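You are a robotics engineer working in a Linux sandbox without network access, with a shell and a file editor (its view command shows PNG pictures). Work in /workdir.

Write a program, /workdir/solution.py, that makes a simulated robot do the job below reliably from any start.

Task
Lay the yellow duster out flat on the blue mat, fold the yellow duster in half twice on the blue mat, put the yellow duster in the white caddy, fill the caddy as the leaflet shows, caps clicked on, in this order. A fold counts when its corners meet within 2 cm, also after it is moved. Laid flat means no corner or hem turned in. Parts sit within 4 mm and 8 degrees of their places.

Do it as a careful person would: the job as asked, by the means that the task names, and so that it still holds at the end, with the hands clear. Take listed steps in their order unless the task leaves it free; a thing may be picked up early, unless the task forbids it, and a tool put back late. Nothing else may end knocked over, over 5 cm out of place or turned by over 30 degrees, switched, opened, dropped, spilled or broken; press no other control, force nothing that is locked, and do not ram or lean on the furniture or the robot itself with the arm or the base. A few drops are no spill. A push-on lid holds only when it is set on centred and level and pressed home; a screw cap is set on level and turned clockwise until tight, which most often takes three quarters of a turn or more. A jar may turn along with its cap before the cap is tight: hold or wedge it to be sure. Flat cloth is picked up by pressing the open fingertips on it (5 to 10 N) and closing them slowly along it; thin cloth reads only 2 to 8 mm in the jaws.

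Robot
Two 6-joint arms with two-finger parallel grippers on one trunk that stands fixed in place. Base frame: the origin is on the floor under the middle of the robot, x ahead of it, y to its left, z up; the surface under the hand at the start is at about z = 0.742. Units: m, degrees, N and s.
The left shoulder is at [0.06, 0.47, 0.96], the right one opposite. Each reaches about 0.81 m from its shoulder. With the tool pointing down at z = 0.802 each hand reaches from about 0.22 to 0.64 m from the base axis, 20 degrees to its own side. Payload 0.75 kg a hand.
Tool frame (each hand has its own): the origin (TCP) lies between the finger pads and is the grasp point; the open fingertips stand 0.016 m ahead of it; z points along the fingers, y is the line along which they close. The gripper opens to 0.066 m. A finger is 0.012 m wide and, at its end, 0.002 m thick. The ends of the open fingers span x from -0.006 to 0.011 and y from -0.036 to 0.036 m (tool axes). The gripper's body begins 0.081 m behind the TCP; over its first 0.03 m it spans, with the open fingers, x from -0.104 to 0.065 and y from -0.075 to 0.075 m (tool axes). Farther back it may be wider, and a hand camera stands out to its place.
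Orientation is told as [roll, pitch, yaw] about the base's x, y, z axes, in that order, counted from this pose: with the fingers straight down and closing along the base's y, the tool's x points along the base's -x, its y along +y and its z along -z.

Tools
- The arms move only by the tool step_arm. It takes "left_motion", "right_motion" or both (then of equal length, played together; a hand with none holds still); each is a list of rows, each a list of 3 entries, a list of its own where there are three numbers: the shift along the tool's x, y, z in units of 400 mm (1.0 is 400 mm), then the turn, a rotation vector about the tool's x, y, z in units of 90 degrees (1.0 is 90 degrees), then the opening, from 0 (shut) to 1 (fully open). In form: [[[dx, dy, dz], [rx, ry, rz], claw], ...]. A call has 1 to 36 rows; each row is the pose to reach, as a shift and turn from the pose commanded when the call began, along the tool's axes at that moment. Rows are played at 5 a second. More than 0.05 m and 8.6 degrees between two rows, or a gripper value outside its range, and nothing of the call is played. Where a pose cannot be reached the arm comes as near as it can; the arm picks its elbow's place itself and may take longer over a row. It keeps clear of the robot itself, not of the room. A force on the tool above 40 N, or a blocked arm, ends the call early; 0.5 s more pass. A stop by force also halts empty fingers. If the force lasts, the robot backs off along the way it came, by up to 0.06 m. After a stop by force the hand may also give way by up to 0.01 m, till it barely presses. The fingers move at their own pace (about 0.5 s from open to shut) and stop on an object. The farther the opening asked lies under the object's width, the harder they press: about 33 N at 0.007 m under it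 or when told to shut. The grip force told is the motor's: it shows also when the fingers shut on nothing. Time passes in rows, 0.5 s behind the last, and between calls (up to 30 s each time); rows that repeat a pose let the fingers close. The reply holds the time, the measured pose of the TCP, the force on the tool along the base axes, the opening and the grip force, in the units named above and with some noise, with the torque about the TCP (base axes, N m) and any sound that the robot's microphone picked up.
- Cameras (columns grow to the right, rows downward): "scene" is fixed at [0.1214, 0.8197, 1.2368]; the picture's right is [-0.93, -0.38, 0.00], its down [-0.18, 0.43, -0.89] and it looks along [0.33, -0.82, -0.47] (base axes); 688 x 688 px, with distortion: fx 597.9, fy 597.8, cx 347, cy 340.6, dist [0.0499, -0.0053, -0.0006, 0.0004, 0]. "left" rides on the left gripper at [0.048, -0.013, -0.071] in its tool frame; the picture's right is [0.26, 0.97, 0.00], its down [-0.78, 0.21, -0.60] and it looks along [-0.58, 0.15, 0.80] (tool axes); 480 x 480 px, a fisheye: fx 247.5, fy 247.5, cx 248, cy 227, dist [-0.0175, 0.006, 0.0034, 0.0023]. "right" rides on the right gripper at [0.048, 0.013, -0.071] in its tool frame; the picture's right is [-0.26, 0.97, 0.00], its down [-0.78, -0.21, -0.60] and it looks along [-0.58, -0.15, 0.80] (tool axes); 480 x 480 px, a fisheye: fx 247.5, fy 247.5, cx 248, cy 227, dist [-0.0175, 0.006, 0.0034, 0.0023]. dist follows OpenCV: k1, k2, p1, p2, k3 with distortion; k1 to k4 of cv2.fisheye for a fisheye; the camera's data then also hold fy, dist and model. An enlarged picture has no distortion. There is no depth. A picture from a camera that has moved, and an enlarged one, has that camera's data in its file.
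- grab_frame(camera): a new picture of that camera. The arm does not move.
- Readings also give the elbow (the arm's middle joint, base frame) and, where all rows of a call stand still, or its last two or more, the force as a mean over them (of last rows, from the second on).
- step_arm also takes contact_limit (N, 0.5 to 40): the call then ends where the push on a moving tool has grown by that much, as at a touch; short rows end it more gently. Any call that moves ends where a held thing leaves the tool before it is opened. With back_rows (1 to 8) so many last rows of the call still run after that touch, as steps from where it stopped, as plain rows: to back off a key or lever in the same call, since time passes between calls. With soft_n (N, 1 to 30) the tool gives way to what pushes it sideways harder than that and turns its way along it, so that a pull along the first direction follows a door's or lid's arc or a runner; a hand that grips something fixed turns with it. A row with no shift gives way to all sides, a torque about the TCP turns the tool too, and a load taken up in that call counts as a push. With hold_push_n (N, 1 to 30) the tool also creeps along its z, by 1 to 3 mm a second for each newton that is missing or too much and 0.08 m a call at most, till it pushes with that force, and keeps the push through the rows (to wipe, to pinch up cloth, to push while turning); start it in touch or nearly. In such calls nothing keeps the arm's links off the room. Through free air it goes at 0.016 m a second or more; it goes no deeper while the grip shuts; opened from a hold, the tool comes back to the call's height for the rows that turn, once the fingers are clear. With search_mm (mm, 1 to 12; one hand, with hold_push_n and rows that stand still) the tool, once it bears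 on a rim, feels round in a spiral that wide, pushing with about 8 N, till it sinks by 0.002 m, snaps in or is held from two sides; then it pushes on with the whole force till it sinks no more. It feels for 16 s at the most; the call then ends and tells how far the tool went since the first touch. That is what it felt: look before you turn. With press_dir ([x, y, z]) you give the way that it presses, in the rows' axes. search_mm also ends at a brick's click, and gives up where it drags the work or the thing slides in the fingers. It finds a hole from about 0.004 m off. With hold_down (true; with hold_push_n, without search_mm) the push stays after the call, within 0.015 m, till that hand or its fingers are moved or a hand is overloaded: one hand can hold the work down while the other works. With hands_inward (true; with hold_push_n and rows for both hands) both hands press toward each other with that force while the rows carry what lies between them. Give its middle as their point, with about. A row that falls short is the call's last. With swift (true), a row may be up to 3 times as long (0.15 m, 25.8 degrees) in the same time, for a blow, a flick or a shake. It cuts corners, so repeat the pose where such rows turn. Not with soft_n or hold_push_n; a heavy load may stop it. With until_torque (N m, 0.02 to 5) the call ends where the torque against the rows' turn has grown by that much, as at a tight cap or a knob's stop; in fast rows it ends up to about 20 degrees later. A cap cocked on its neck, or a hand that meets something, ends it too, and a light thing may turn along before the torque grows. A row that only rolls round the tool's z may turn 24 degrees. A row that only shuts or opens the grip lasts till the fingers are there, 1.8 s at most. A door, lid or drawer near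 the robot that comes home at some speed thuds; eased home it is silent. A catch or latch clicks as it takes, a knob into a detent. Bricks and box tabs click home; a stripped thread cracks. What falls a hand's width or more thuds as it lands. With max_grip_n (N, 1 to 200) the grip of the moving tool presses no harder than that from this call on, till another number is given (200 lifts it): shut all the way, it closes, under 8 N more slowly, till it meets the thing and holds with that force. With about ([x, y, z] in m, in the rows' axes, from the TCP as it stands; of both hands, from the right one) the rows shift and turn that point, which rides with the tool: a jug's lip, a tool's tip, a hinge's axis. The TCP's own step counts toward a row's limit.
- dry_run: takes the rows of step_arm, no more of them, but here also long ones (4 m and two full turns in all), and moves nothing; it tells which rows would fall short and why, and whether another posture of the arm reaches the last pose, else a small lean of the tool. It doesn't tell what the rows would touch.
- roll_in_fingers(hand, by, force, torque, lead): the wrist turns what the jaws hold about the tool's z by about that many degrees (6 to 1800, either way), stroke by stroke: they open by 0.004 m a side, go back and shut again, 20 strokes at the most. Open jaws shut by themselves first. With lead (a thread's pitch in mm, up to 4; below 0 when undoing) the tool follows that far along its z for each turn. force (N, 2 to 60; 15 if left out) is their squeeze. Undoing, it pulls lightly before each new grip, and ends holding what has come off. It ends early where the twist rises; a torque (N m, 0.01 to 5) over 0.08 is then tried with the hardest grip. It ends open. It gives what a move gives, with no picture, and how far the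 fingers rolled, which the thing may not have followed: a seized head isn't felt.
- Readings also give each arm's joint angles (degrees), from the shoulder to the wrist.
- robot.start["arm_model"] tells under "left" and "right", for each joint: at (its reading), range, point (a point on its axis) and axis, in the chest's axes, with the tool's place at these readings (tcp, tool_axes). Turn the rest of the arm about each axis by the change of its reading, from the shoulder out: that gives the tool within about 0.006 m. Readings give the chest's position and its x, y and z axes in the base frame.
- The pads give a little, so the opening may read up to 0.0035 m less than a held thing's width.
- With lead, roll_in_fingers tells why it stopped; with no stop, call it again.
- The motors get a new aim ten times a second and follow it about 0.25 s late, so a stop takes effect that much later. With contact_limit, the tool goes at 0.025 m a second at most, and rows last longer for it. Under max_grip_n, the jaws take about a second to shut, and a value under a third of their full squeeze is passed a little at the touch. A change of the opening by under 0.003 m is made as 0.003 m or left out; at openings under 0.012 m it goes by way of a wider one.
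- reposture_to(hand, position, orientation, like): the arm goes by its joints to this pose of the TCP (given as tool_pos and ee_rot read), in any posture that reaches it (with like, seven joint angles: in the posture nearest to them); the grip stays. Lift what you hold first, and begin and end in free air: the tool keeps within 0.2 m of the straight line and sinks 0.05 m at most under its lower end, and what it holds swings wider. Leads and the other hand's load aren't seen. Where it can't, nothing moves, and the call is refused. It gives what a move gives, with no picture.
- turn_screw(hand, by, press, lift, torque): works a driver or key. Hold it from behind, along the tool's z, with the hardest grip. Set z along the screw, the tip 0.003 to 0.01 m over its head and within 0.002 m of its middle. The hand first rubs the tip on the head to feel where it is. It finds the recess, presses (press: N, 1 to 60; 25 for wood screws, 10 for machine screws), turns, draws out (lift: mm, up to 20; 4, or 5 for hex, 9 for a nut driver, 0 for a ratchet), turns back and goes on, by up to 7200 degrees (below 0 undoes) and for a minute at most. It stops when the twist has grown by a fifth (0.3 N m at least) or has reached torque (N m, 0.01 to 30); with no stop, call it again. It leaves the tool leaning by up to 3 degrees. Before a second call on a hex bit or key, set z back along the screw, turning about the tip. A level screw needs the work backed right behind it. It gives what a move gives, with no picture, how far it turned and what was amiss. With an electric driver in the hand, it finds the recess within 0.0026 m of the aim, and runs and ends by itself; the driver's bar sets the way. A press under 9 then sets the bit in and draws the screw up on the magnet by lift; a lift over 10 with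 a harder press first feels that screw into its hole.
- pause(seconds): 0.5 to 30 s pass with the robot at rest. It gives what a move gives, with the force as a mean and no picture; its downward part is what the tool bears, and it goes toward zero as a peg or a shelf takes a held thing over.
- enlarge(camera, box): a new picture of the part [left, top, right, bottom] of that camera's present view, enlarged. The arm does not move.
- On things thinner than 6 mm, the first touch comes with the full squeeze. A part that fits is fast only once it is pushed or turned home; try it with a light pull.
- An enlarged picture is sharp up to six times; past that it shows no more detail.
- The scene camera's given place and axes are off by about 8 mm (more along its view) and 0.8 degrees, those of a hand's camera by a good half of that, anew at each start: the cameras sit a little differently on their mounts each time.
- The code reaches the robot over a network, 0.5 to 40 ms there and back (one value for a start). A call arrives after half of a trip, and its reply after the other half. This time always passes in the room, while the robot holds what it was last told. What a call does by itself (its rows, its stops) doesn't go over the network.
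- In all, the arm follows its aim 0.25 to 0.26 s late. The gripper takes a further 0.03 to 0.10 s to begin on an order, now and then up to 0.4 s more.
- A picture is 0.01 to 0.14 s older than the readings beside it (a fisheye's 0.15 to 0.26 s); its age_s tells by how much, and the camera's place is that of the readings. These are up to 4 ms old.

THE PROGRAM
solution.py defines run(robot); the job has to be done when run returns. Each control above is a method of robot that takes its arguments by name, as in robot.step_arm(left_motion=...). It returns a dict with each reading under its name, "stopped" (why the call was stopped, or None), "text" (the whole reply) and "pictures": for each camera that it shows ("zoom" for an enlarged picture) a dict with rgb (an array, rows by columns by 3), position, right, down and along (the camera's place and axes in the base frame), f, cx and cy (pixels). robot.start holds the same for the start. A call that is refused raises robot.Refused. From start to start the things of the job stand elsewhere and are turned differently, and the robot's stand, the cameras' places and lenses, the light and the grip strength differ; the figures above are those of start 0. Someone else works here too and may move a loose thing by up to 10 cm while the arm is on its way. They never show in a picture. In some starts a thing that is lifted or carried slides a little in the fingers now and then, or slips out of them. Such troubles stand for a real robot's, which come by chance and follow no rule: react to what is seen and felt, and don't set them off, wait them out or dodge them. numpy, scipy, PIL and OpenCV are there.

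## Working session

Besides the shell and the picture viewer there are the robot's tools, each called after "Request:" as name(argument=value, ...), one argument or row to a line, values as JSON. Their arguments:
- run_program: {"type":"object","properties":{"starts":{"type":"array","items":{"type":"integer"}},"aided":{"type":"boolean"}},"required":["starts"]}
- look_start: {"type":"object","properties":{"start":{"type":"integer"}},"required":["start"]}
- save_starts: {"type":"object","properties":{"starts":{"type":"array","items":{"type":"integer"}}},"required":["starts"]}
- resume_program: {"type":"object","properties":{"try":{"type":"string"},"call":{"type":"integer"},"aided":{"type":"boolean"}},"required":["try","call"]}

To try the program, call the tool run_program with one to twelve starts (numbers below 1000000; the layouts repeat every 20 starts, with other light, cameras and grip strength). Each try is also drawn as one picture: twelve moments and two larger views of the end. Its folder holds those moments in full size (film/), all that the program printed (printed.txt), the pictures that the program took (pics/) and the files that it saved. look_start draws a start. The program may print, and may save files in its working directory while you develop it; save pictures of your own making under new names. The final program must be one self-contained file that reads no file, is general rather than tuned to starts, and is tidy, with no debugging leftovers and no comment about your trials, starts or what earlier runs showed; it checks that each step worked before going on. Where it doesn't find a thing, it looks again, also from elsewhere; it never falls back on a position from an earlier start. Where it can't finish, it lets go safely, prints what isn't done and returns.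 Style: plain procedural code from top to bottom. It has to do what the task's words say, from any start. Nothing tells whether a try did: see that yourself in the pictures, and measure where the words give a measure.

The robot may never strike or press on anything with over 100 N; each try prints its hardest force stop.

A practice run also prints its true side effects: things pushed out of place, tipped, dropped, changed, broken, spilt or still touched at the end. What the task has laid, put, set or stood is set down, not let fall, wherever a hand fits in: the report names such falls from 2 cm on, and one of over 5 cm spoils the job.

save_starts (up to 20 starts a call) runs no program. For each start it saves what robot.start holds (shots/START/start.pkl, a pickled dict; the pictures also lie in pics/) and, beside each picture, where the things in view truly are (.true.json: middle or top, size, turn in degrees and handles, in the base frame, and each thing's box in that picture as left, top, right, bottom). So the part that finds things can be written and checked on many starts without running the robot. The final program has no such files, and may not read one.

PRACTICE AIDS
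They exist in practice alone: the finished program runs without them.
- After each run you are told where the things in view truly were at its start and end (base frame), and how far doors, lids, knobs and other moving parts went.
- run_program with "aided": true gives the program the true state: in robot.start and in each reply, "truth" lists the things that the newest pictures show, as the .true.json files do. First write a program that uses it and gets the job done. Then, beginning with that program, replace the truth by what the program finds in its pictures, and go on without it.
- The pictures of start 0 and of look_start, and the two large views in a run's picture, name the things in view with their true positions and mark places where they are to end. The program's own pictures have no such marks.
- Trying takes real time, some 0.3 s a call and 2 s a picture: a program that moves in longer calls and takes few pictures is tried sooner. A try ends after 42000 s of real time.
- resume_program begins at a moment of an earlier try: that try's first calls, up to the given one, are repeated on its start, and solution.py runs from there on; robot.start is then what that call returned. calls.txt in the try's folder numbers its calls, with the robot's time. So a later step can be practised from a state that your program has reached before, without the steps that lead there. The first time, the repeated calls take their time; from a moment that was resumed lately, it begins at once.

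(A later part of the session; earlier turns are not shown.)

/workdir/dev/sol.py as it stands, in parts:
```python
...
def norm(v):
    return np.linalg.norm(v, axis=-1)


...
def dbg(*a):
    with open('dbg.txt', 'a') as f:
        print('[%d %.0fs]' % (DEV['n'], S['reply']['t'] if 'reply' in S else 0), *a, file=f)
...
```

```bash
cd /workdir; cat > dev/stat54.py <<'E'
import glob,re,ast,numpy as np
def sp(C):
    C=np.array(C,float); d=C[:,None]-C[None]
    return np.linalg.norm(d,axis=2).max().round(), np.linalg.norm(d[...,:2],axis=2).max().round()
for f in sorted(glob.glob('runs/04[3-9]*/dbg.txt')+glob.glob('runs/06*/dbg.txt')):
    cur=None;out=[]
    for l in open(f):
        m=re.search(r'T (FOLD2|EVEN2|TRAY) .*?(\[\[.*\]\])',l)
        if m:
            C=ast.literal_eval(m.group(2))
            if m.group(1)=='FOLD2':
                cur=[];out.append(cur)
            if cur is not None:
                C=np.array(C); cur.append('%s %d/%d'%(m.group(1)[0],*sp(C))+(' '+str((C-[*C[C[:,2].argmax(),:2],0]).tolist()).replace(' ','') if m.group(1)=='TRAY' else ' z%d'%np.ptp(C[:,2])))
        elif cur is not None:
            m=re.search(r'SIZE \[(\d+), (\d+)\]',l)
            if m and int(m.group(2))<200: cur.append('(%s,%s)'%m.groups())
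            m=re.search(r'read (.) .*rim (\[.*?\])',l)
            if m and len(cur)<12 and any(c[0]=='T' for c in cur): cur.append('rim'+m.group(2))
            if 'VERDICT' in l: cur.append(l.split()[-1]); cur=None
    for c in out:
        if any(x[0]=='T' and x!='True' for x in c): print(f[5:8],f[14:18],' '.join(c))
E
python3 dev/stat54.py
```

```text
043 5073 F 20/15 z13 E 16/14 z9 T 12/8 [[-7,-1,5],[1,1,6],[0,0,14],[-2,-6,4]]
043 5094 F 17/14 z13 E 21/18 z16 T 17/13 [[4,2,6],[-3,2,5],[0,0,18],[8,-4,4]]
043 5115 F 53/53 z12 E 53/53 z4 T 66/65 [[30,9,4],[65,4,4],[27,3,8],[0,0,12]]
043 5179 F 17/16 z7 E 14/13 z3 T 10/10 [[0,-5,5],[-5,-2,6],[0,0,9],[5,-4,4]]
043 5182 F 30/29 z7 E 24/24 z6 T 25/25 [[11,16,4],[0,0,11],[-3,-5,4],[-4,2,9]]
043 5232 F 32/29 z14 E 20/17 z11 T 19/13 [[0,0,18],[-3,0,8],[-6,-2,4],[-6,-11,4]]
043 5241 F 60/60 z2 E 49/49 z0 T 52/52 [[19,25,4],[0,0,8],[-14,-15,4],[-16,-13,7]]
044 5303 F 20/18 z9 (167,164) E 20/18 z9 (168,164) T 24/21 [[0,0,16],[13,5,14],[-4,-8,4],[-2,-4,15]] (165,161) False
044 5342 F 12/10 z7 (163,165) E 12/10 z7 (165,166) T 12/9 [[-5,-8,4],[0,0,11],[-9,0,10],[-8,-1,6]] (161,162) True
044 5368 F 17/15 z10 (162,167) E 17/15 z10 (164,166) T 16/12 [[0,10,6],[0,12,7],[0,0,17],[-1,0,5]] (163,172) True
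044 5404 F 26/14 z22 (163,164) E 26/14 z22 (167,163) T 30/19 [[-9,17,14],[0,0,29],[-9,1,4],[-5,15,4]] (163,170) False
044 5474 F 19/15 z11 (164,163) E 19/15 z11 (167,163) T 17/13 [[-10,-9,4],[-11,-2,8],[-7,2,12],[0,0,15]] (162,166) True
044 5509 F 18/18 z11 (164,167) E 18/18 z11 (167,167) T 22/21 [[1,17,4],[-1,17,6],[0,0,18],[14,3,4]] (164,174) False
045 5520 F 26/25 z10 (165,164) E 21/21 z5 (167,163) (162,161) T 29/28 [[4,10,7],[22,18,5],[0,0,9],[8,18,4]] (165,162) rim[1.0, 23.0] False
045 5521 F 24/20 z14 (172,164) E 17/12 z12 (171,163) T 19/14 [[-6,-1,9],[0,0,17],[-8,-11,4],[-10,-3,10]] (167,169) rim[-0.0, -1.0] True
045 5522 F 22/22 z9 (165,166) E 22/22 z8 (169,167) (169,167) T 45/42 [[15,29,4],[16,36,4],[0,0,21],[34,24,4]] (181,171) False
045 5522 F 28/28 z2 (169,168) E 29/29 z2 (169,169) (172,168) T 27/26 [[0,0,8],[0,-11,4],[-20,-11,7],[-9,13,4]] (175,177) False
045 5529 F 24/23 z7 (168,161) E 21/21 z8 (170,161) T 20/18 [[6,-7,4],[3,6,6],[0,0,11],[18,4,4]] (166,159) rim[0.0, 8.0] True
045 5529 F 34/34 z5 (164,163) E 34/34 z3 (165,164) (165,162) T 36/36 [[-2,31,7],[-2,25,4],[19,31,6],[0,0,8]] (165,173) rim[0.0, -0.0] True
045 5532 F 20/14 z17 (165,160) E 27/24 z16 (167,163) T 20/18 [[-7,1,7],[0,0,21],[11,0,4],[1,1,5]] (166,168) rim[-7.0, -2.0] True
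045 5532 F 16/12 z14 (163,158) E 13/13 z10 (166,158) (165,161) T 15/13 [[-1,2,4],[0,7,7],[0,0,15],[9,-3,4]] (163,160) rim[-1.0, 8.0] True
061 5560 F 14/14 z9 (168,164) E 13/13 z7 (169,164) T 13/13 [[8,2,6],[3,10,4],[0,0,12],[9,-2,4]] (170,168) rim[1.0, 12.0] True
061 5562 F 19/19 z6 (170,166) E 20/20 z5 (173,166) T 21/21 [[5,-4,4],[0,0,11],[-5,15,5],[-1,-2,5]] (169,171) rim[-5.0, 14.0] False
061 5563 F 35/35 z8 (172,160) E 34/34 z2 (170,164) (170,161) T 30/29 [[-22,-8,9],[0,0,14],[-25,-14,4],[-4,-13,4]] (172,169) False
061 5564 F 16/14 z7 (165,165) E 15/14 z6 (168,166) T 14/11 [[-8,-8,4],[-10,-1,9],[-9,2,9],[0,0,12]] (163,162) rim[1.0, -1.0] True
061 5566 F 18/15 z9 (161,166) E 18/16 z8 (163,165) T 14/10 [[-1,-2,6],[-2,0,8],[0,0,14],[-3,-10,4]] (160,163) rim[-2.0, 0.0] True
061 5568 F 14/13 z7 (161,163) E 14/13 z7 (162,164) T 13/11 [[0,0,4],[1,2,11],[0,0,12],[1,-9,4]] (161,165) rim[-1.0, -1.0] True
061 5574 F 15/13 z11 (166,160) E 15/13 z8 (166,162) T 15/13 [[0,0,14],[-2,8,12],[3,5,4],[6,-2,4]] (163,170) rim[-0.0, 10.0] True
061 5577 F 19/19 z7 (171,165) E 19/19 z6 (171,167) T 16/15 [[0,0,11],[14,4,4],[10,6,5],[-1,4,4]] (174,162) rim[-1.0, -1.0] True
061 5578 F 24/24 z6 (166,163) E 32/32 z5 (172,163) T 30/30 [[20,4,4],[-2,8,4],[-10,9,4],[0,0,9]] (172,168) rim[-1.0, 9.0] True
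062 5583 F 16/15 z7 (163,163) E 16/16 z6 (166,165) T 18/15 [[-8,-3,9],[0,0,14],[-10,-11,4],[-13,-5,6]] (164,169) rim[-12.0, 0.0] True
062 5583 F 31/28 z15 (163,162) E 31/29 z11 (164,161) T 33/27 [[-15,-10,4],[-15,-22,4],[-13,-11,20],[0,0,23]] (160,176) False
062 5590 F 14/14 z9 (165,164) E 14/14 z9 (165,165) T 11/9 [[3,0,6],[-3,2,7],[0,0,13],[4,-4,4]] (165,162) rim[1.0, -0.0] True
062 5591 F 16/16 z12 (167,166) E 16/16 z8 (169,166) T 12/11 [[5,-1,5],[-6,-1,7],[0,0,14],[3,-5,4]] (169,162) rim[-6.0, 0.0] True
062 5593 F 18/18 z10 (173,162) E 19/18 z7 (173,164) T 14/14 [[10,-2,5],[-4,0,7],[0,0,14],[8,-5,4]] (172,160) rim[-4.0, 1.0] True
062 5595 F 15/13 z8 (159,162) E 15/14 z7 (163,162) T 15/12 [[-7,-10,4],[0,0,12],[-9,-2,12],[-9,-3,6]] (156,160) rim[-10.0, 0.0] True
062 5596 F 13/12 z9 (162,162) E 13/12 z7 (164,165) T 9/6 [[0,0,12],[-2,1,7],[1,0,6],[3,-2,4]] (163,164) rim[-0.0, 0.0] True
062 5597 F 23/12 z20 (164,163) E 22/12 z19 (166,163) T 21/9 [[-8,5,8],[0,0,23],[-8,-4,4],[-9,2,4]] (165,160) rim[-9.0, 13.0] False
062 5599 F 20/14 z14 (161,164) E 19/14 z13 (163,165) T 16/16 [[0,0,18],[-1,11,7],[-2,4,9],[-1,-5,4]] (160,168) rim[1.0, 15.0] False
063 5602 F 11/11 z7 (164,165) E 12/11 z6 (167,168) (166,167) (166,166) T 17/12 [[1,-12,19],[1,-1,27],[0,0,31],[-2,-10,29]] (162,175) False
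063 5605 F 15/11 z11 (163,162) E 14/11 z9 (165,165) T 16/12 [[-8,-9,4],[0,0,15],[-7,-1,13],[-8,-4,5]] (159,161) rim[-10.0, 1.0] True
064 5640 F 15/15 z4 (166,162) E 16/16 z3 (167,165) T 14/14 [[-4,-9,4],[0,0,8],[-14,-3,8],[-6,-4,6]] (168,160) rim[0.0, 2.0] True
064 5643 F 19/19 z2 (163,163) E 20/20 z2 (163,163) T 15/15 [[-8,-4,5],[0,0,11],[-6,11,5],[-5,9,4]] (159,171) rim[1.0, 13.0] True
064 5645 F 17/17 z9 (167,164) E 17/17 z9 (171,165) T 13/13 [[-11,0,9],[0,0,12],[0,-6,4],[-7,-2,5]] (165,167) rim[-1.0, -1.0] True
064 5648 F 13/10 z10 (165,162) E 12/10 z7 (167,164) T 10/8 [[0,0,13],[-2,4,6],[-3,2,6],[1,-3,4]] (162,165) rim[-4.0, 7.0] True
064 5659 F 17/17 z9 (163,166) E 17/17 z9 (164,167) T 12/11 [[0,0,13],[-6,0,7],[0,-5,5],[3,-7,4]] (167,163) rim[-0.0, -0.0] True
064 5661 F 18/17 z10 (167,169) E 20/19 z7 (171,166) T 19/18 [[-3,-3,4],[0,0,11],[-5,-13,11],[11,-14,4]] (161,171) rim[0.0, 16.0] False
```

```bash
cd /workdir; python3 - <<'E'
from PIL import Image, ImageDraw
import glob,json,os,numpy as np
rows=[]
for s in (5682,5688,5698,5685):
    d='runs/067_start%d/pics/'%s
    fs=sorted(glob.glob(d+'*_zoom.json'),key=lambda f:int(os.path.basename(f).split('_')[0]))
    info=[]
    for f in fs:
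        j=json.load(open(f)); p=np.array(j['position']); a=np.array(j['along'])
        info.append((f,p,a,j))
    # the last look into the tray from low over the loose corner
    k=max(i for i,(f,p,a,j) in enumerate(info) if p[2]<0.93 and p[1]<-0.1 and (p+a*(0.75-p[2])/a[2])[0]<0.45 and i>5 and info[i-1][1][2]>0.98 and info[i-2][1][2]>0.98)
    m=[i for i in range(k) if info[i][1][2]<0.93][-2:]
    row=[info[i][0].replace('json','png') for i in m+[k-1,k]]
    print(s,row)
    rows.append(row)
W=Image.new('RGB',(4*350,4*350))
for r,row in enumerate(rows):
    for c,f in enumerate(row):
        im=Image.open(f).convert('RGB').resize((350,350)); ImageDraw.Draw(im).text((3,3),f[14:18]+' '+os.path.basename(f)); W.paste(im,(350*c,350*r))
W.save('v/tray67.png')
E
```

```text
Traceback (most recent call last):
  File "<stdin>", line 12, in <module>
ValueError: max() iterable argument is empty
```

View /workdir/v/tray67.png

```text
The path /workdir/v/tray67.png does not exist. Please provide a valid path.
```

```bash
cd /workdir; python3 - <<'E'
import glob,json,os,numpy as np
d='runs/067_start5682/pics/'
for f in sorted(glob.glob(d+'*_zoom.json'),key=lambda f:int(os.path.basename(f).split('_')[0]))[16:45]:
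    j=json.load(open(f)); p=np.array(j['position']); a=np.array(j['along'])
    print(os.path.basename(f),p.round(2),(p+a*(0.75-p[2])/a[2]).round(2),round(j['f']))
E
```

```text
198_zoom.json [0.31 0.22 1.2 ] [0.66 0.01 0.75] 156
199_zoom.json [ 0.28 -0.13  1.19] [0.63 0.21 0.75] 234
217_zoom.json [0.31 0.22 1.2 ] [0.66 0.01 0.75] 156
218_zoom.json [ 0.28 -0.13  1.19] [0.63 0.21 0.75] 234
229_zoom.json [0.31 0.22 1.19] [0.65 0.02 0.75] 156
230_zoom.json [ 0.28 -0.13  1.19] [0.62 0.21 0.75] 233
232_zoom.json [0.26 0.26 0.87] [0.39 0.18 0.75] 284
233_zoom.json [ 0.25 -0.1   0.87] [0.4  0.01 0.75] 317
242_zoom.json [0.26 0.26 0.87] [0.39 0.18 0.75] 285
243_zoom.json [ 0.26 -0.1   0.87] [0.41 0.01 0.75] 316
249_zoom.json [0.26 0.26 0.87] [0.39 0.18 0.75] 285
251_zoom.json [0.31 0.22 1.19] [0.65 0.02 0.75] 157
252_zoom.json [ 0.28 -0.13  1.19] [0.62 0.21 0.75] 232
254_zoom.json [0.21 0.1  0.83] [0.57 0.06 0.75] 310
263_zoom.json [0.21 0.1  0.83] [0.57 0.06 0.75] 311
269_zoom.json [0.21 0.1  0.78] [0.37 0.08 0.75] 440
286_zoom.json [0.31 0.22 1.2 ] [0.66 0.01 0.75] 156
287_zoom.json [ 0.28 -0.13  1.19] [0.62 0.21 0.75] 233
290_zoom.json [0.49 0.2  0.87] [0.39 0.06 0.75] 285
292_zoom.json [0.26 0.18 0.87] [0.39 0.1  0.75] 284
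296_zoom.json [0.26 0.18 0.87] [0.4  0.1  0.75] 289
298_zoom.json [0.26 0.21 1.19] [ 0.57 -0.03  0.75] 152
299_zoom.json [ 0.26 -0.11  1.19] [0.58 0.25 0.75] 216
314_zoom.json [ 0.42 -0.3   1.08] [ 0.75 -0.16  0.75] 180
316_zoom.json [ 0.36 -0.13  1.08] [0.69 0.02 0.75] 200
318_zoom.json [ 0.32 -0.1   0.92] [ 0.39 -0.2   0.75] 467
325_zoom.json [0.56 0.46 0.91] [0.82 0.51 0.75] 365
337_zoom.json [0.34 0.14 0.91] [ 0.54 -0.02  0.75] 395
339_zoom.json [0.34 0.01 0.91] [0.55 0.27 0.75] 448
```

```bash
cd /workdir; python3 - <<'E'
from PIL import Image, ImageDraw
import glob,json,os,numpy as np
rows=[]
for s in (5682,5688,5698,5685):
    d='runs/067_start%d/pics/'%s
    fs=sorted(glob.glob(d+'*_zoom.json'),key=lambda f:int(os.path.basename(f).split('_')[0]))
    info=[]
    for f in fs:
        j=json.load(open(f)); p=np.array(j['position']); a=np.array(j['along'])
        info.append((f,p,a,j))
    k=max(i for i,(f,p,a,j) in enumerate(info) if p[2]<0.95 and p[1]<0 and i>5 and 1.0<info[i-1][1][2]<1.12 and 1.0<info[i-2][1][2]<1.12)
    m=[i for i in range(k) if info[i][1][2]<0.93][-2:]
    row=[info[i][0].replace('json','png') for i in m+[k-1,k]]
    rows.append(row)
W=Image.new('RGB',(4*350,4*350))
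for r,row in enumerate(rows):
    for c,f in enumerate(row):
        im=Image.open(f).convert('RGB').resize((350,350)); ImageDraw.Draw(im).text((3,3),f[14:18]+' '+os.path.basename(f)); W.paste(im,(350*c,350*r))
W.save('v/tray67.png')
E
```

```text
(no output)
```

View /workdir/v/tray67.png

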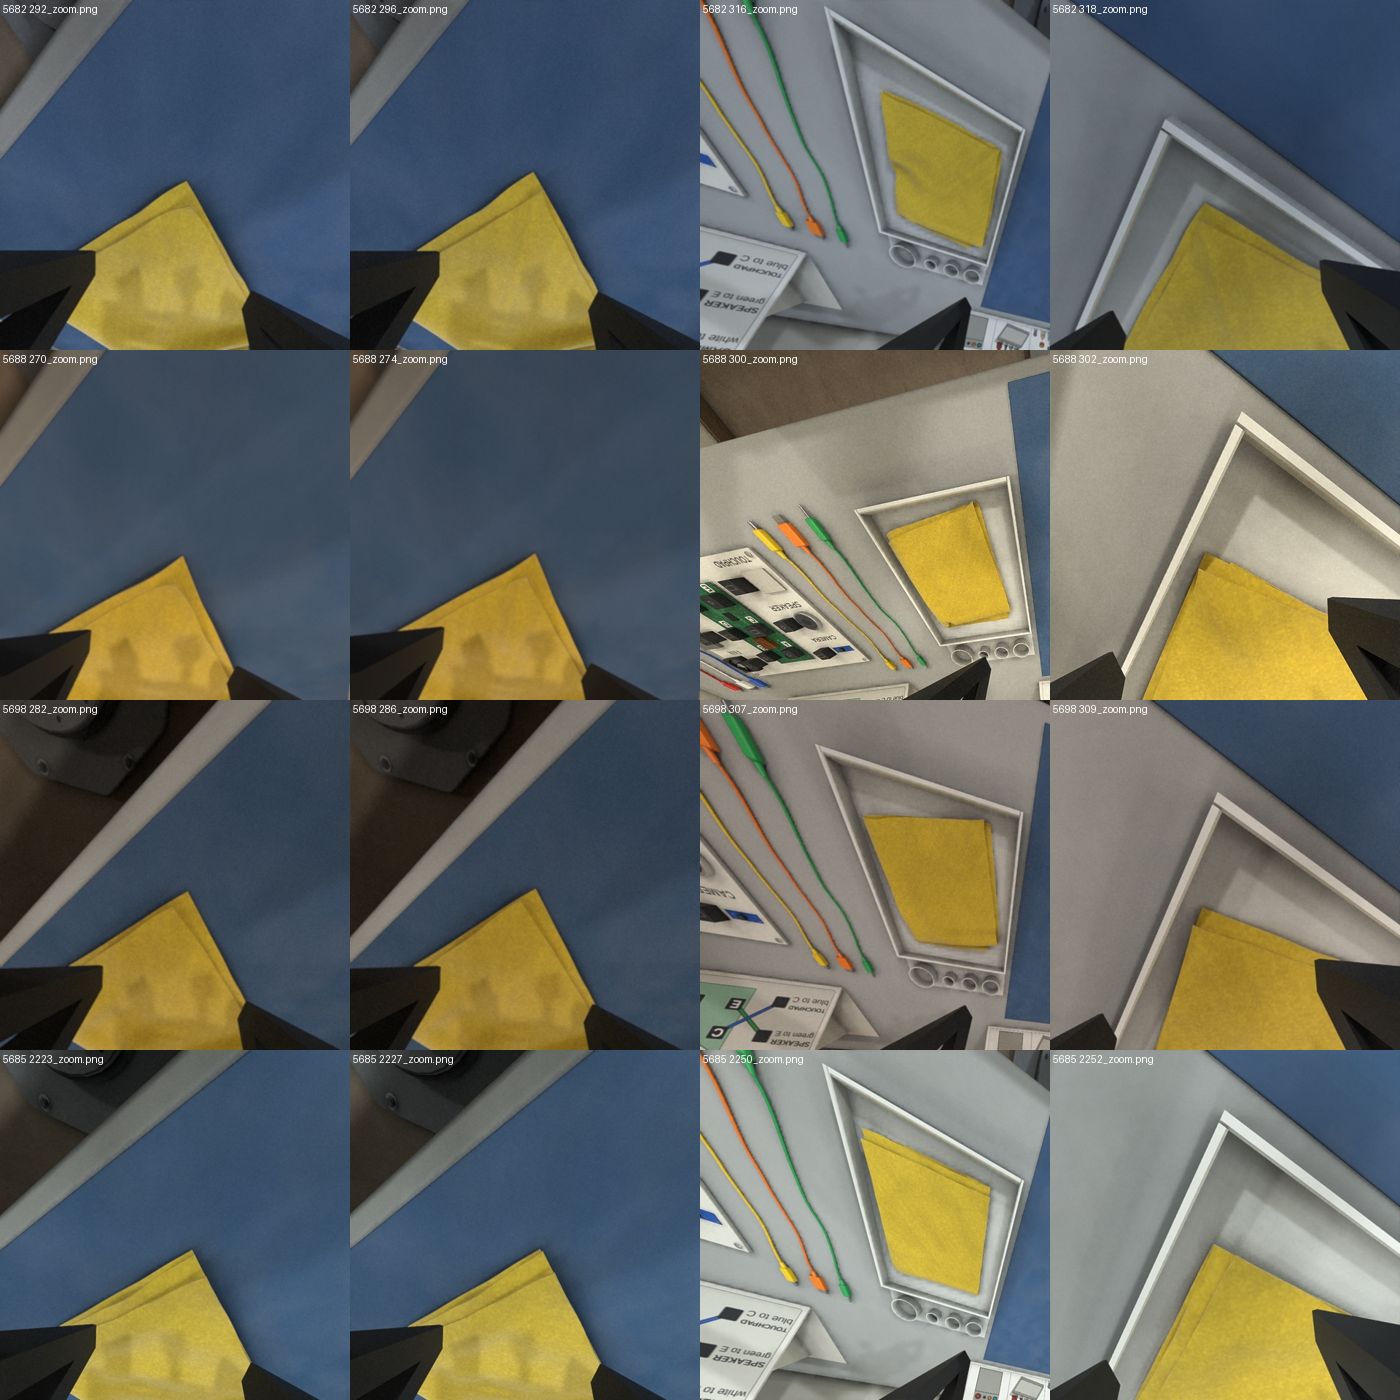

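```bash
cd /workdir; for d in runs/067_*; do a=$(ls -tr $d/pics/*.png | head -1); b=$(ls -t $d/pics/*.png | head -1); echo $d $(stat -c %y $d/solution.py | cut -c12-19) $(stat -c %y $a | cut -c12-19) $(stat -c %y $b | cut -c12-19) $(tail -1 $d/calls.txt) $(grep -c anew $d/printed.txt); done; for r in 061 062 063 064; do for d in runs/${r}_*; do echo -n "$(tail -1 $d/dbg.txt | sed 's/\[[0-9]* //') | "; done; echo; done; cat runs/067_*/printed.txt | grep anew | sed 's/.*s: //' | sort | uniq -c
```

```text
runs/067_start5680 03:09:21 00:00:00 00:00:00 811 1238.0 s step_arm 2
runs/067_start5681 03:09:18 00:00:00 00:00:00 512 752.2 s step_arm 0
runs/067_start5682 03:08:41 00:00:00 00:00:00 526 801.1 s step_arm 0
runs/067_start5683 03:09:20 00:00:00 00:00:00 469 648.9 s step_arm 0
runs/067_start5684 03:08:40 00:00:00 00:00:00 459 646.0 s step_arm 0
runs/067_start5685 03:09:17 00:00:00 00:00:00 2411 3845.1 s step_arm 10
runs/067_start5686 03:09:18 00:00:00 00:00:00 757 1135.2 s step_arm 2
runs/067_start5687 03:08:41 00:00:00 00:00:00 1638 2583.1 s step_arm 3
runs/067_start5688 03:09:20 00:00:00 00:00:00 500 713.3 s step_arm 0
runs/067_start5689 03:08:40 00:00:00 00:00:00 395 573.2 s step_arm 0
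runs/067_start5694 03:08:40 00:00:00 00:00:00 444 657.2 s step_arm 0
runs/067_start5698 03:08:40 00:00:00 00:00:00 522 735.8 s step_arm 0
800s] wall 5084 | 803s] wall 5224 | 716s] wall 5025 | 830s] wall 5537 | 630s] wall 4305 | 749s] wall 4748 | 720s] wall 4789 | 705s] wall 4519 | 656s] wall 4626 | 726s] wall 5019 | 753s] wall 5238 | 849s] wall 5471 | 
874s] wall 5732 | 879s] wall 5630 | 708s] wall 4506 | 748s] wall 4640 | 789s] wall 4866 | 773s] wall 5064 | 752s] wall 5004 | 752s] wall 5238 | 746s] wall 4757 | 688s] wall 4319 | 673s] wall 4210 | 630s] wall 4148 | 
688s] wall 4618 | 854s] wall 5529 | 664s] wall 4465 | 763s] wall 5049 | 821s] wall 5310 | 751s] wall 4856 | 756s] wall 5281 | 815s] wall 5205 | 769s] wall 5151 | 720s] wall 4661 | 710s] wall 4942 | 800s] wall 5640 | 
700s] wall 3243 | 1336s] wall 7751 | 1022s] wall 6503 | 1075s] wall 5305 | 913s] wall 4624 | 920s] wall 4834 | 867s] wall 5449 | 990s] wall 5559 | 983s] wall 5610 | 638s] wall 3078 | 1080s] wall 5949 | 1151s] wall 7173 | 
      2 the corners have parted in the tray.
      9 the four corners do not meet.
      1 the second fold is uneven (183 by 165 mm).
      5 the second fold was not made.
```

```bash
cd /workdir; cat > dev/stat55.py <<'E'
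import glob,re,ast,numpy as np
def sp(C):
    C=np.array(C,float); d=C[:,None]-C[None]
    return np.linalg.norm(d,axis=2).max().round(), np.linalg.norm(d[...,:2],axis=2).max().round()
for f in sorted(glob.glob('runs/06[1-4]*/dbg.txt')):
    cur=None;out=[]
    for l in open(f):
        m=re.search(r'T (FOLD2|EVEN2|TRAY) .*?(\[\[.*\]\])',l)
        if m:
            C=np.array(ast.literal_eval(m.group(2)))
            if m.group(1)=='FOLD2': cur=[];out.append(cur)
            if cur is not None: cur.append('%s %d/%d'%(m.group(1)[0],*sp(C))+(' '+str((C-[*C[C[:,2].argmax(),:2],0]).tolist()).replace(' ','') if m.group(1)=='FOLD2' else ''))
        elif cur is not None:
            m=re.search(r'SIZE \[(\d+), (\d+)\]',l)
            if m and int(m.group(2))<200: cur.append('(%s,%s)'%m.groups())
            m=re.search(r'read (.) .*rim (\[.*?\])',l)
            if m: cur.append('r'+m.group(2).replace('.0','').replace(' ',''))
            m=re.search(r'SKEW (.*)',l)
            if m: cur.append('SK '+m.group(1))
            if 'VERDICT' in l: cur.append(l.split()[-1]); cur=None
    for c in out:
        if int(c[0].split()[1].split('/')[0])<60: print(f[14:18],' '.join(c))
E
python3 dev/stat55.py
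```

```text
5560 F 14/14 [[1,-7,3],[-5,1,1],[0,0,10],[3,-10,1]] (168,164) r[-6,3] r[-6,2] E 13/13 (169,164) T 13/13 (170,168) r[1,12] True
5560 F 19/19 [[1,-9,3],[7,-6,1],[0,0,7],[-11,-1,1]] (174,163) r[-12,0] r[-13,0] E 20/20 (176,165) False
5562 F 19/19 [[8,-11,1],[0,0,7],[-7,1,3],[0,-12,2]] (170,166) r[-7,0] r[-6,-0] E 20/20 (173,166) T 21/21 (169,171) r[-5,14] False
5563 F 36/33 [[-14,-2,10],[0,0,16],[-11,-7,1],[-32,-7,2]] (183,159) False
5563 F 35/35 [[0,0,9],[8,0,3],[-14,-27,1],[5,-16,1]] (172,160) r[-17,-1] r[-15,-1] r[-16,-1] r[-1,1] E 34/34 (170,164) (170,161) T 30/29 (172,169) False
5564 F 16/14 [[-9,-11,1],[-11,-5,6],[-10,-3,7],[0,0,8]] (165,165) r[-12,-1] r[-12,-1] E 15/14 (168,166) T 14/11 (163,162) r[1,-1] True
5566 F 17/11 [[-10,-5,2],[-11,-2,4],[0,0,15],[-3,-5,1]] (165,164) r[-15,1] r[-13,1] r[-9,1] E 12/10 (168,165) (168,164) (168,162) (169,162) False
5566 F 18/15 [[-1,-4,2],[-2,0,3],[0,0,10],[-1,-15,1]] (161,166) r[-1,-0] r[-1,-0] E 18/16 (163,165) T 14/10 (160,163) r[-2,0] True
5568 F 14/13 [[0,-2,1],[1,2,7],[0,0,8],[3,-11,1]] (161,163) r[2,-1] r[1,-1] E 14/13 (162,164) T 13/11 (161,165) r[-1,-1] True
5572 F 27/26 [[10,-2,3],[-8,1,10],[0,0,16],[18,0,2]] (179,161) r[-10,5] r[-9,3] E 27/26 (181,162) False
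5574 F 15/13 [[0,0,12],[-10,-1,9],[-5,-4,2],[-1,-10,1]] (166,160) r[-11,-0] r[-10,-0] E 15/13 (166,162) T 15/13 (163,170) r[-0,10] True
5577 F 19/19 [[0,0,8],[10,-10,1],[5,-7,2],[-5,1,1]] (171,165) r[-6,0] r[-5,-0] E 19/19 (171,167) T 16/15 (174,162) r[-1,-1] True
5578 F 24/24 [[7,-6,1],[-14,-5,1],[-17,-7,1],[0,0,7]] (166,163) r[-17,-1] r[-18,-0] r[-13,-1] E 32/32 (172,163) T 30/30 (172,168) r[-1,9] True
5581 F 20/20 [[0,0,7],[-14,-3,1],[-1,-14,3],[3,-14,1]] (178,165) r[-16,-0] r[-14,-0] E 21/21 False
5583 F 16/15 [[-7,-5,5],[0,0,8],[0,-10,1],[-10,-11,3]] (163,163) r[-8,-0] r[-9,-1] E 16/16 (166,165) T 18/15 (164,169) r[-12,0] True
5583 F 31/28 [[-10,-14,1],[-8,-25,1],[0,0,16],[1,2,14]] (163,162) r[-15,0] r[-9,1] E 31/29 (164,161) T 33/27 (160,176) False
5585 F 37/34 [[3,14,6],[0,0,16],[28,19,1],[3,12,5]] (171,162) r[0,19] r[-0,18] E 36/34 False
5590 F 14/14 [[3,-3,2],[-4,3,3],[0,0,10],[4,-8,1]] (165,164) r[1,1] r[1,1] E 14/14 (165,165) T 11/9 (165,162) r[1,-0] True
5590 F 25/24 [[-24,-2,3],[-12,-3,1],[-5,-9,1],[0,0,9]] (170,163) r[-25,-1] r[-24,-1] E 24/23 False
5591 F 16/16 [[2,-6,3],[-10,1,2],[0,0,13],[2,-9,1]] (167,166) r[-13,1] r[-9,1] E 16/16 (169,166) T 12/11 (169,162) r[-6,0] True
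5593 F 18/18 [[8,-8,2],[-6,1,4],[0,0,11],[7,-11,1]] (173,162) r[-8,1] r[-7,0] E 19/18 (173,164) T 14/14 (172,160) r[-4,1] True
5595 F 15/13 [[-4,-12,1],[0,0,9],[-8,-3,9],[-7,-4,2]] (159,162) r[-9,-0] r[-8,-1] E 15/14 (163,162) T 15/12 (156,160) r[-10,0] True
5596 F 13/12 [[0,0,10],[-4,1,4],[-1,-7,3],[3,-9,1]] (162,162) r[-6,-1] r[-4,-1] E 13/12 (164,165) T 9/6 (163,164) r[-0,0] True
5597 F 22/22 [[7,-7,2],[-4,2,1],[0,0,11],[14,-10,1]] (174,162) r[-7,2] r[-6,1] E 22/22 (177,164) False
5597 F 23/12 [[-9,5,5],[0,0,21],[-8,-7,1],[-11,1,1]] (164,163) r[-9,9] r[-13,-0] E 22/12 (166,163) T 21/9 (165,160) r[-9,13] False
5598 F 30/28 [[0,0,13],[-24,2,8],[-28,-2,2],[-23,-16,1]] (163,169) r[-32,2] E 30/28 False
5599 F 20/14 [[0,0,15],[-2,0,3],[-4,-8,6],[-3,-14,1]] (161,164) r[1,1] r[1,1] E 19/14 (163,165) T 16/16 (160,168) r[1,15] False
5601 F 16/12 [[-3,-1,6],[0,0,11],[-5,-11,1],[-12,-2,2]] (178,164) r[-15,0] r[-16,1] E 15/13 False
5602 F 11/11 [[4,-8,1],[-1,0,7],[0,0,8],[-1,-11,6]] (164,165) r[-1,12] r[-0,12] E 12/11 (167,168) (166,167) (166,166) T 17/12 (162,175) False
5603 F 48/47 [[0,0,9],[5,14,5],[9,8,3],[47,-2,1]] (171,161) r[3,14] r[2,16] E 50/50 False
5605 F 15/11 [[0,-7,1],[0,0,12],[-2,4,11],[-3,-2,1]] (163,162) r[-6,5] r[-6,3] E 14/11 (165,165) T 16/12 (159,161) r[-10,1] True
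5609 F 21/21 [[4,-10,1],[0,0,14],[-16,-3,1],[-3,-3,1]] (173,163) r[-18,2] r[-16,1] E 21/21 False
5612 F 20/17 [[-16,-6,3],[-3,-1,3],[0,0,14],[-10,-11,1]] (168,161) r[-19,0] r[-16,-1] E 18/17 False
5618 F 29/28 [[-6,-5,10],[0,0,14],[-23,-13,1],[-25,-12,8]] (178,162) r[-28,0] E 29/28 False
5622 F 30/26 [[-24,-11,8],[-5,4,7],[0,0,16],[-21,-16,1]] (175,164) r[-25,6] E 30/26 False
5625 F 38/36 [[-3,-2,3],[0,0,18],[21,2,16],[30,13,13]] (181,162) False
5632 F 17/16 [[-4,-2,7],[-10,-11,1],[4,-15,1],[0,0,8]] (172,162) r[-21,-1] r[-18,-1] E 16/15 False
5638 F 37/35 [[-14,-5,9],[0,0,12],[-24,-9,1],[-34,-8,1]] (183,163) False
5638 F 33/31 [[-28,-10,3],[-7,0,6],[0,0,11],[-28,-14,1]] (179,164) False
5640 F 15/15 [[1,-9,1],[0,0,5],[-12,-2,4],[-4,-6,3]] r[8,4] SK 5 8 4.7 (166,162) r[-11,-0] r[-11,-1] E 16/16 (167,165) T 14/14 (168,160) r[0,2] True
5642 F 31/31 [[0,0,8],[7,-25,1],[15,5,1],[1,3,4]] (164,173) False
5643 F 19/19 [[-13,-14,1],[0,0,3],[-13,-3,2],[-10,-4,1]] (163,163) r[-13,-0] r[-13,-1] E 20/20 (163,163) T 15/15 (159,171) r[1,13] True
5645 F 35/35 [[0,0,4],[-5,-11,4],[26,5,1],[0,-1,1]] r[26,13] SK 6 26 4.9 (167,162) r[-0,15] r[-0,15] E 35/35 False
5645 F 17/17 [[-8,4,4],[0,0,10],[6,-5,1],[-2,0,3]] r[11,5] SK 6 11 7.0 (167,164) r[-9,-0] r[-9,-1] E 17/17 (171,165) T 13/13 (165,167) r[-1,-1] True
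5648 F 17/15 [[-12,-4,3],[0,0,8],[-6,-14,1],[-11,-9,3]] (166,160) r[-15,-0] r[-14,0] E 16/15 False
5648 F 13/10 [[0,0,11],[-4,2,3],[-7,-4,3],[-3,-8,1]] (165,162) r[-8,4] r[-7,-1] E 12/10 (167,164) T 10/8 (162,165) r[-4,7] True
5652 F 28/28 [[0,0,14],[10,14,2],[-12,6,9],[-9,-7,1]] r[-1,23] SK 13 -1 -1.3 (174,170) r[-12,15] r[-12,14] E 28/28 False
5657 F 22/21 [[-15,-14,1],[0,0,7],[-4,-3,6],[-19,-10,1]] (163,162) r[-23,-0] r[-21,0] E 22/21 False
5658 F 31/31 [[19,13,1],[15,21,3],[0,0,9],[12,-10,2]] r[14,17] SK 8 16 5.8 (169,177) False
5659 F 17/17 [[0,0,10],[-5,2,5],[-2,-9,2],[0,-14,1]] (163,166) r[-5,-0] r[-7,-0] E 17/17 (164,167) T 12/11 (167,163) r[-0,-0] True
5661 F 18/17 [[-8,-8,1],[0,0,11],[2,0,11],[8,-13,1]] r[1,12] SK 6 2 0.9 (167,169) r[-17,5] r[-11,0] E 20/19 (171,166) T 19/18 (161,171) r[0,16] False
5665 F 22/20 [[5,-5,3],[0,0,13],[-10,-16,9],[10,-14,1]] r[17,12] SK 13 18 7.4 (174,168) r[-1,15] r[-0,12] E 21/20 False
5665 F 39/39 [[-16,-7,1],[0,0,8],[-7,-14,8],[-23,-31,1]] r[26,13] SK 18 26 13.4 (179,172) False
5665 F 37/37 [[1,26,5],[19,32,3],[0,0,7],[-1,2,1]] (165,181) False
```

```bash
cd /workdir; cat > dev/stat56.py <<'E'
import glob,pickle,sys,numpy as np
TN=['screen mist bottle','swab tube','lens brush','air blower','bottle cap','tube cap']
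n=0
for f in sorted(glob.glob('runs/04[1-5]*/log.pkl')+glob.glob('runs/06[0-4]*/log.pkl')):
    try: log,st=pickle.load(open(f,'rb'))
    except Exception as e: print(f,e); continue
    first={};told=set();heap=None
    for e in log:
        for t in e.get('truth') or []:
            if t['name']=='yellow duster' and heap is None: heap=t
            if t['name'] in TN:
                c=np.array(t['centre']); first.setdefault(t['name'],c)
                if t['name'] not in told and ((t.get('tilt') or 0)>40 or np.linalg.norm(c-first[t['name']])>0.015):
                    told.add(t['name']); print(f[5:18],t['name'],'t',round(e['t']),'tilt',t.get('tilt'),first[t['name']],c)
    n+=bool(first)
print(n)
E
timeout 250 python3 dev/stat56.py; cat src/f_clear.py src/a_head.py
```

```text
044_start5338 air blower t 52 tilt 0 [0.519 0.178 0.799] [0.533 0.466 0.807]
044_start5342 screen mist bottle t 693 tilt 1 [0.646 0.475 0.79 ] [0.403 0.079 0.803]
044_start5342 swab tube t 742 tilt 0 [0.575 0.372 0.781] [0.438 0.045 0.794]
044_start5342 lens brush t 788 tilt 0 [0.633 0.334 0.783] [0.404 0.079 0.796]
044_start5342 air blower t 838 tilt 0 [0.488 0.477 0.797] [0.332 0.112 0.811]
044_start5342 bottle cap t 895 tilt 0 [0.544 0.458 0.755] [0.403 0.078 0.769]
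044_start5342 tube cap t 953 tilt 0 [0.505 0.374 0.747] [0.403 0.078 0.761]
044_start5368 screen mist bottle t 337 tilt 0 [0.674 0.309 0.79 ] [0.398 0.021 0.802]
044_start5368 swab tube t 382 tilt 0 [0.469 0.2   0.781] [0.365 0.055 0.793]
044_start5368 lens brush t 432 tilt 0 [0.621 0.323 0.783] [0.365 0.055 0.795]
044_start5368 air blower t 484 tilt 0 [0.605 0.249 0.797] [0.401 0.02  0.809]
044_start5368 bottle cap t 537 tilt 0 [0.714 0.254 0.755] [ 0.433 -0.016  0.767]
044_start5368 tube cap t 591 tilt 0 [0.583 0.164 0.747] [ 0.433 -0.016  0.76 ]
044_start5474 screen mist bottle t 338 tilt 0 [0.552 0.344 0.79 ] [0.364 0.055 0.803]
044_start5474 swab tube t 388 tilt 1 [0.777 0.228 0.781] [ 0.506 -0.051  0.795]
044_start5474 lens brush t 436 tilt 0 [0.6   0.192 0.783] [ 0.465 -0.013  0.795]
044_start5474 air blower t 484 tilt 0 [0.486 0.246 0.797] [0.362 0.056 0.811]
044_start5474 bottle cap t 530 tilt 0 [0.696 0.239 0.755] [0.686 0.186 0.755]
044_start5474 tube cap t 609 tilt 0 [0.609 0.275 0.747] [ 0.469 -0.014  0.761]
045_start5538 air blower t 54 tilt 1 [0.519 0.178 0.799] [0.469 0.368 0.802]
061_start5578 air blower t 52 tilt 1 [0.519 0.178 0.799] [0.47  0.345 0.809]
062_start5598 air blower t 52 tilt 0 [0.519 0.178 0.799] [0.531 0.467 0.808]
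063_start5618 air blower t 49 tilt 0 [0.519 0.178 0.799] [0.533 0.466 0.808]
063_start5638 air blower t 49 tilt 1 [0.519 0.178 0.799] [0.471 0.366 0.809]
064_start5640 screen mist bottle t 395 tilt 0 [0.575 0.375 0.79 ] [0.361 0.049 0.801]
064_start5640 swab tube t 442 tilt 0 [0.727 0.25  0.781] [ 0.468 -0.022  0.793]
064_start5640 lens brush t 489 tilt 0 [0.638 0.394 0.783] [0.364 0.05  0.794]
064_start5640 air blower t 542 tilt 1 [0.509 0.355 0.797] [0.364 0.05  0.809]
064_start5640 bottle cap t 593 tilt 0 [0.666 0.273 0.755] [ 0.469 -0.021  0.766]
064_start5640 tube cap t 649 tilt 0 [0.523 0.292 0.747] [0.364 0.049 0.758]
064_start5641 screen mist bottle t 747 tilt 1 [0.572 0.397 0.79 ] [0.395 0.151 0.803]
064_start5641 swab tube t 802 tilt 0 [0.649 0.429 0.781] [0.396 0.15  0.792]
064_start5641 lens brush t 853 tilt 0 [0.647 0.492 0.783] [0.396 0.15  0.795]
064_start5641 air blower t 907 tilt 1 [0.758 0.528 0.797] [0.499 0.077 0.809]
064_start5641 bottle cap t 964 tilt 0 [0.671 0.367 0.755] [0.5   0.08  0.767]
064_start5641 tube cap t 1030 tilt 3 [0.742 0.429 0.747] [0.501 0.078 0.757]
064_start5642 screen mist bottle t 830 tilt 1 [0.646 0.475 0.79 ] [0.398 0.081 0.8  ]
064_start5642 swab tube t 883 tilt 0 [0.575 0.372 0.781] [0.401 0.078 0.793]
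064_start5642 lens brush t 931 tilt 1 [0.633 0.334 0.783] [0.438 0.046 0.794]
064_start5643 screen mist bottle t 558 tilt 1 [0.756 0.314 0.79 ] [0.498 0.033 0.802]
064_start5643 swab tube t 607 tilt 0 [0.642 0.286 0.781] [0.464 0.07  0.796]
064_start5643 lens brush t 652 tilt 0 [0.555 0.211 0.783] [0.463 0.07  0.791]
064_start5643 air blower t 865 tilt 1 [0.572 0.415 0.797] [0.394 0.106 0.809]
064_start5643 bottle cap t 961 tilt 0 [0.634 0.339 0.755] [0.464 0.07  0.766]
064_start5643 tube cap t 1026 tilt 0 [0.559 0.297 0.747] [0.465 0.069 0.76 ]
064_start5645 screen mist bottle t 579 tilt 0 [0.716 0.377 0.79 ] [0.4   0.079 0.802]
064_start5645 swab tube t 629 tilt 0 [0.51  0.458 0.781] [0.331 0.114 0.793]
064_start5645 lens brush t 681 tilt 0 [0.666 0.54  0.783] [0.403 0.08  0.796]
064_start5645 air blower t 731 tilt 0 [0.586 0.384 0.797] [0.404 0.079 0.81 ]
064_start5645 bottle cap t 787 tilt 0 [0.57  0.474 0.755] [0.402 0.078 0.767]
064_start5645 tube cap t 836 tilt 0 [0.454 0.386 0.747] [0.512 0.382 0.747]
064_start5648 screen mist bottle t 620 tilt 1 [0.674 0.309 0.79 ] [0.398 0.021 0.802]
064_start5648 swab tube t 664 tilt 0 [0.469 0.2   0.781] [0.365 0.055 0.793]
064_start5648 lens brush t 711 tilt 0 [0.621 0.323 0.783] [0.365 0.054 0.794]
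064_start5648 air blower t 760 tilt 0 [0.604 0.249 0.797] [0.401 0.018 0.81 ]
064_start5648 bottle cap t 813 tilt 3 [0.714 0.254 0.755] [ 0.433 -0.015  0.767]
064_start5648 tube cap t 868 tilt 0 [0.583 0.164 0.747] [ 0.434 -0.017  0.76 ]
064_start5652 screen mist bottle t 744 tilt 0 [0.476 0.442 0.79 ] [0.329 0.115 0.804]
064_start5652 swab tube t 796 tilt 0 [0.631 0.5   0.781] [0.398 0.083 0.796]
064_start5657 screen mist bottle t 654 tilt 1 [0.608 0.233 0.79 ] [0.415 0.035 0.8  ]
064_start5657 swab tube t 704 tilt 0 [0.736 0.234 0.781] [ 0.487 -0.037  0.791]
064_start5657 lens brush t 752 tilt 0 [0.691 0.311 0.783] [0.416 0.034 0.792]
064_start5657 air blower t 802 tilt 0 [0.528 0.382 0.797] [0.379 0.068 0.807]
064_start5657 bottle cap t 853 tilt 0 [0.498 0.298 0.755] [0.381 0.071 0.766]
064_start5657 tube cap t 939 tilt 0 [0.668 0.263 0.747] [0.417 0.033 0.759]
064_start5658 air blower t 68 tilt 0 [0.519 0.178 0.799] [0.468 0.346 0.808]
064_start5658 screen mist bottle t 749 tilt 0 [0.712 0.445 0.79 ] [0.417 0.101 0.802]
064_start5658 swab tube t 833 tilt 0 [0.558 0.332 0.781] [0.45  0.065 0.794]
064_start5658 lens brush t 887 tilt 0 [0.601 0.416 0.783] [0.45  0.065 0.795]
064_start5659 screen mist bottle t 318 tilt 0 [0.748 0.285 0.79 ] [0.485 0.015 0.804]
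064_start5659 swab tube t 367 tilt 1 [0.784 0.387 0.781] [0.45  0.051 0.794]
064_start5659 lens brush t 414 tilt 0 [0.451 0.441 0.783] [0.379 0.084 0.797]
064_start5659 air blower t 464 tilt 0 [0.543 0.404 0.797] [0.381 0.086 0.811]
064_start5659 bottle cap t 523 tilt 0 [0.726 0.35  0.755] [0.449 0.053 0.77 ]
064_start5659 tube cap t 584 tilt 0 [0.676 0.254 0.747] [0.45  0.051 0.762]
064_start5661 screen mist bottle t 750 tilt 1 [0.572 0.397 0.79 ] [0.394 0.151 0.803]
064_start5661 swab tube t 816 tilt 0 [0.649 0.429 0.781] [0.399 0.151 0.793]
064_start5661 lens brush t 866 tilt 1 [0.647 0.492 0.783] [0.395 0.15  0.797]
064_start5661 air blower t 919 tilt 1 [0.758 0.528 0.797] [0.498 0.077 0.809]
064_start5661 bottle cap t 970 tilt 0 [0.671 0.367 0.755] [0.501 0.078 0.767]
064_start5661 tube cap t 1031 tilt 0 [0.742 0.429 0.747] [0.502 0.079 0.758]
064_start5665 screen mist bottle t 876 tilt 0 [0.716 0.377 0.79 ] [0.402 0.079 0.802]
064_start5665 swab tube t 922 tilt 0 [0.51  0.458 0.781] [0.332 0.115 0.792]
064_start5665 lens brush t 1004 tilt 0 [0.666 0.54  0.783] [0.402 0.08  0.795]
109


# ---------------------------------------------------------------- keeping clear

# The parts are round. Their shapes as (height, radius), and their colours with the heights between which these show (mm).
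SHAPES = {"bottle": [(0, 15.7), (20, 15.7), (60, 15.7), (74, 15.7), (75, 15), (75, 10), (88, 10), (92, 7), (92, 6), (101, 6)],
          "tube": [(0, 12.7), (22, 12.7), (58, 12.7), (71, 12.7), (72, 12), (72, 9.6), (78.5, 9.6), (82, 8.3)],
          "brush": [(0, 8.6), (25, 8.6), (45, 8.6), (45, 7.5), (56, 7.5), (76, 10.7), (86, 7)],
          "blower": [(0, 20.7), (25, 20.7), (25, 15), (38, 20.8), (48, 21.9), (56, 21.3), (70, 17), (78, 11), (83, 4.5), (115, 1.7)],
          "bottle cap": [(0, 13.3), (29.4, 13.3), (30, 12.7)],
          "tube cap": [(0, 13.3), (14.6, 13.3), (15.2, 12.7)]}
COLOURS = {"bottle": ("teal", (0, 20), (60, 75)), "tube": ("orange", (0, 22), (58, 82)), "brush": ("red", (0, 45)),
           "blower": ("red", (25, 83)), "bottle cap": ("teal", (0, 30)), "tube cap": ("orange", (0, 16))}
PARTS = {name: (max(r for _, r in shape) / 1000, shape[-1][0] / 1000) for name, shape in SHAPES.items()}      # radius and height
CAP_ON = {"bottle cap": ("bottle", 0.075), "tube cap": ("tube", 0.072)}      # what a cap goes on, and how high its rim then sits


def part_balls(name, place):
    radius, height = PARTS[name]
    return np.array([[*(place[0] + z * place[1]), radius + 0.002] for z in np.arange(height - 0.6 * radius, 0, -radius)])


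def fixed_balls():
    """Balls along the edge of the robot's own platform, and over the face of the leaflet behind the mat."""
    x, y = S["mat"][0] + MAT_HALF[0], S["mat"][1]
    leaflet = [[x + 0.045 + 0.55 * z, y + across, TABLE_Z + z, 0.025] for across in np.arange(-0.16, 0.161, 0.04) for z in np.arange(0, 0.2, 0.035)]
    return np.array([[0.13, across, 0.80, 0.045] for across in np.arange(-0.6, 0.61, 0.04)] + leaflet)


def obstacles():
    """Balls that fill out what is fixed, the parts and the caddy's walls."""
    balls = [fixed_balls()] + [part_balls(name, place) for name, place in S["parts"].items()]
    if "caddy" in S:
        rim = caddy_point([[-0.102, 0.102], [0.165, 0.102], [0.165, -0.102], [-0.102, -0.102], [-0.102, 0.102]])
        balls.append([[p[0], p[1], 0.759, 0.012] for a, b in zip(rim, rim[1:]) for p in np.linspace(a, b, 16)])
    return np.vstack(balls)


def caddy_point(local):
    """From the caddy's own plan, whose origin is the middle of the tray, to the base frame."""
    return S["caddy"][:2] + np.asarray(local, float) @ turn_z(S["caddy"][2])[:2, :2].T


def room_gap(goal):
    return gap(hand_balls(*goal), obstacles())


def way_gap(ways):
    """The least gap between the two arms as they follow equally long lists of waypoints from where they are."""
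    ways = {hand: [S["aim"][hand]] + ways.get(hand, []) for hand in HANDS}
    legs = max(len(way) for way in ways.values()) - 1
    ways = {hand: way + [way[-1]] * (legs + 1 - len(way)) for hand, way in ways.items()}
    return min(arms_gap(*[blend(ways[hand][i], ways[hand][i + 1], t) for hand in HANDS])
               for i in range(legs) for t in (0.2, 0.4, 0.6, 0.8, 1.0))


def raised(goal, by):
    return goal[0] + by * UP, goal[1], goal[2]


def pulled_in(hand, p, R, margin=0.01):
    """The nearest point to p, toward the shoulder, that the hand reaches with these axes."""
    for _ in range(60):
        if norm(p - 0.2 * R[:, 2] - S["shoulder"][hand]) < ARM_SPAN - margin:
            break
        p = p - 0.005 * at_height(direction(bearing(hand, p)), 0)
    return p


def glide(hand, start, end):
    """Waypoints from one pose to another along which the joints move evenly, so that the wrist never straightens and flips."""
    a, b = inverse(hand, *start[:2]), inverse(hand, *end[:2])
    points = []
    for t in (0.25, 0.5, 0.75):
        straight = blend(start, end, t)
        p, R = forward(hand, a + t * (b - a))[:2]
        points.append(straight if reachable(hand, *straight[:2]) else (at_height(p, max(p[2], straight[0][2])), R, straight[2]))
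    return points + [end]


def travel(goals, hold=0):
    """Take hands to a pose, or a list of them, by way of a height that clears the table's things, and clear of each other."""
    def way(hand, back):
        rest = goals[hand] if isinstance(goals[hand], list) else [goals[hand]]
        points = []
        for p, R, opening in (S["aim"][hand], rest[0]):
            p = at_height(p, max(p[2], 0.895)) - back * at_height(direction(bearing(hand, p)), 0)
            while inverse(hand, p, R)[4] < np.radians(10) and p[2] < 1.1:
                p = p + 0.01 * UP
            points.append((pulled_in(hand, p, R, 0), R, opening))
        return points[:1] + glide(hand, *points) + rest

    for _ in range(2):
        for hand in S["adrift"] & set(goals):
            move({hand: way(hand, 0)[0]})
            find_track(hand)
        for back in (0.0, 0.06, 0.12, 0.18):
            ways = {hand: way(hand, back) for hand in goals}
            if way_gap(ways) > 0.012:
                break
        if not move(ways, hold=hold):
            return
"""Lay out and fold the duster, put it in the caddy, then stand the cleaning kit in the caddy's wells.

Lengths are in metres and angles in degrees unless a name says otherwise. All poses are true poses in
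the base frame: the motion layer makes up for joint offsets, sag and friction.
"""
import cv2
import numpy as np
from scipy import ndimage, signal
from scipy.optimize import least_squares
from scipy.spatial.transform import Rotation

HANDS = ("left", "right")
SIDE = {"left": 1, "right": -1}
OTHER = {"left": "right", "right": "left"}
UP = np.array([0.0, 0.0, 1.0])

MAT_Z = 0.742
TABLE_Z = 0.740
MAT_HALF = np.array([0.2193, 0.2143])

JAW = 0.066
TIP = np.array([0.0025, 0.0, 0.016])     # middle of the fingertips, tool frame
HEEL = 0.008                             # how far their edge runs toward the hand's camera

S = {}                                   # everything that is learnt while the program runs


class GiveUp(Exception):
    """A step cannot be finished."""
```

```bash
cd /workdir; cmp solution.py dev/final_067.py && diff -r src dev/src_067 && echo unchanged; cat dev/ed.py; ls runs | tail -2
```

```text
unchanged
def sub(f,a,b,n=1):
    f='/workdir/src/'+f if '/' not in f else f
    s=open(f).read(); assert s.count(a)>=1,(f,a); open(f,'w').write(s.replace(a,b) if n==0 else s.replace(a,b,n))
def cut(f,a,b,new):
    f='/workdir/src/'+f if '/' not in f else f
    s=open(f).read(); i=s.index(a); j=s.index(b,i) if b else len(s); open(f,'w').write(s[:i]+new+s[j:])
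067_start5694
067_start5698
```

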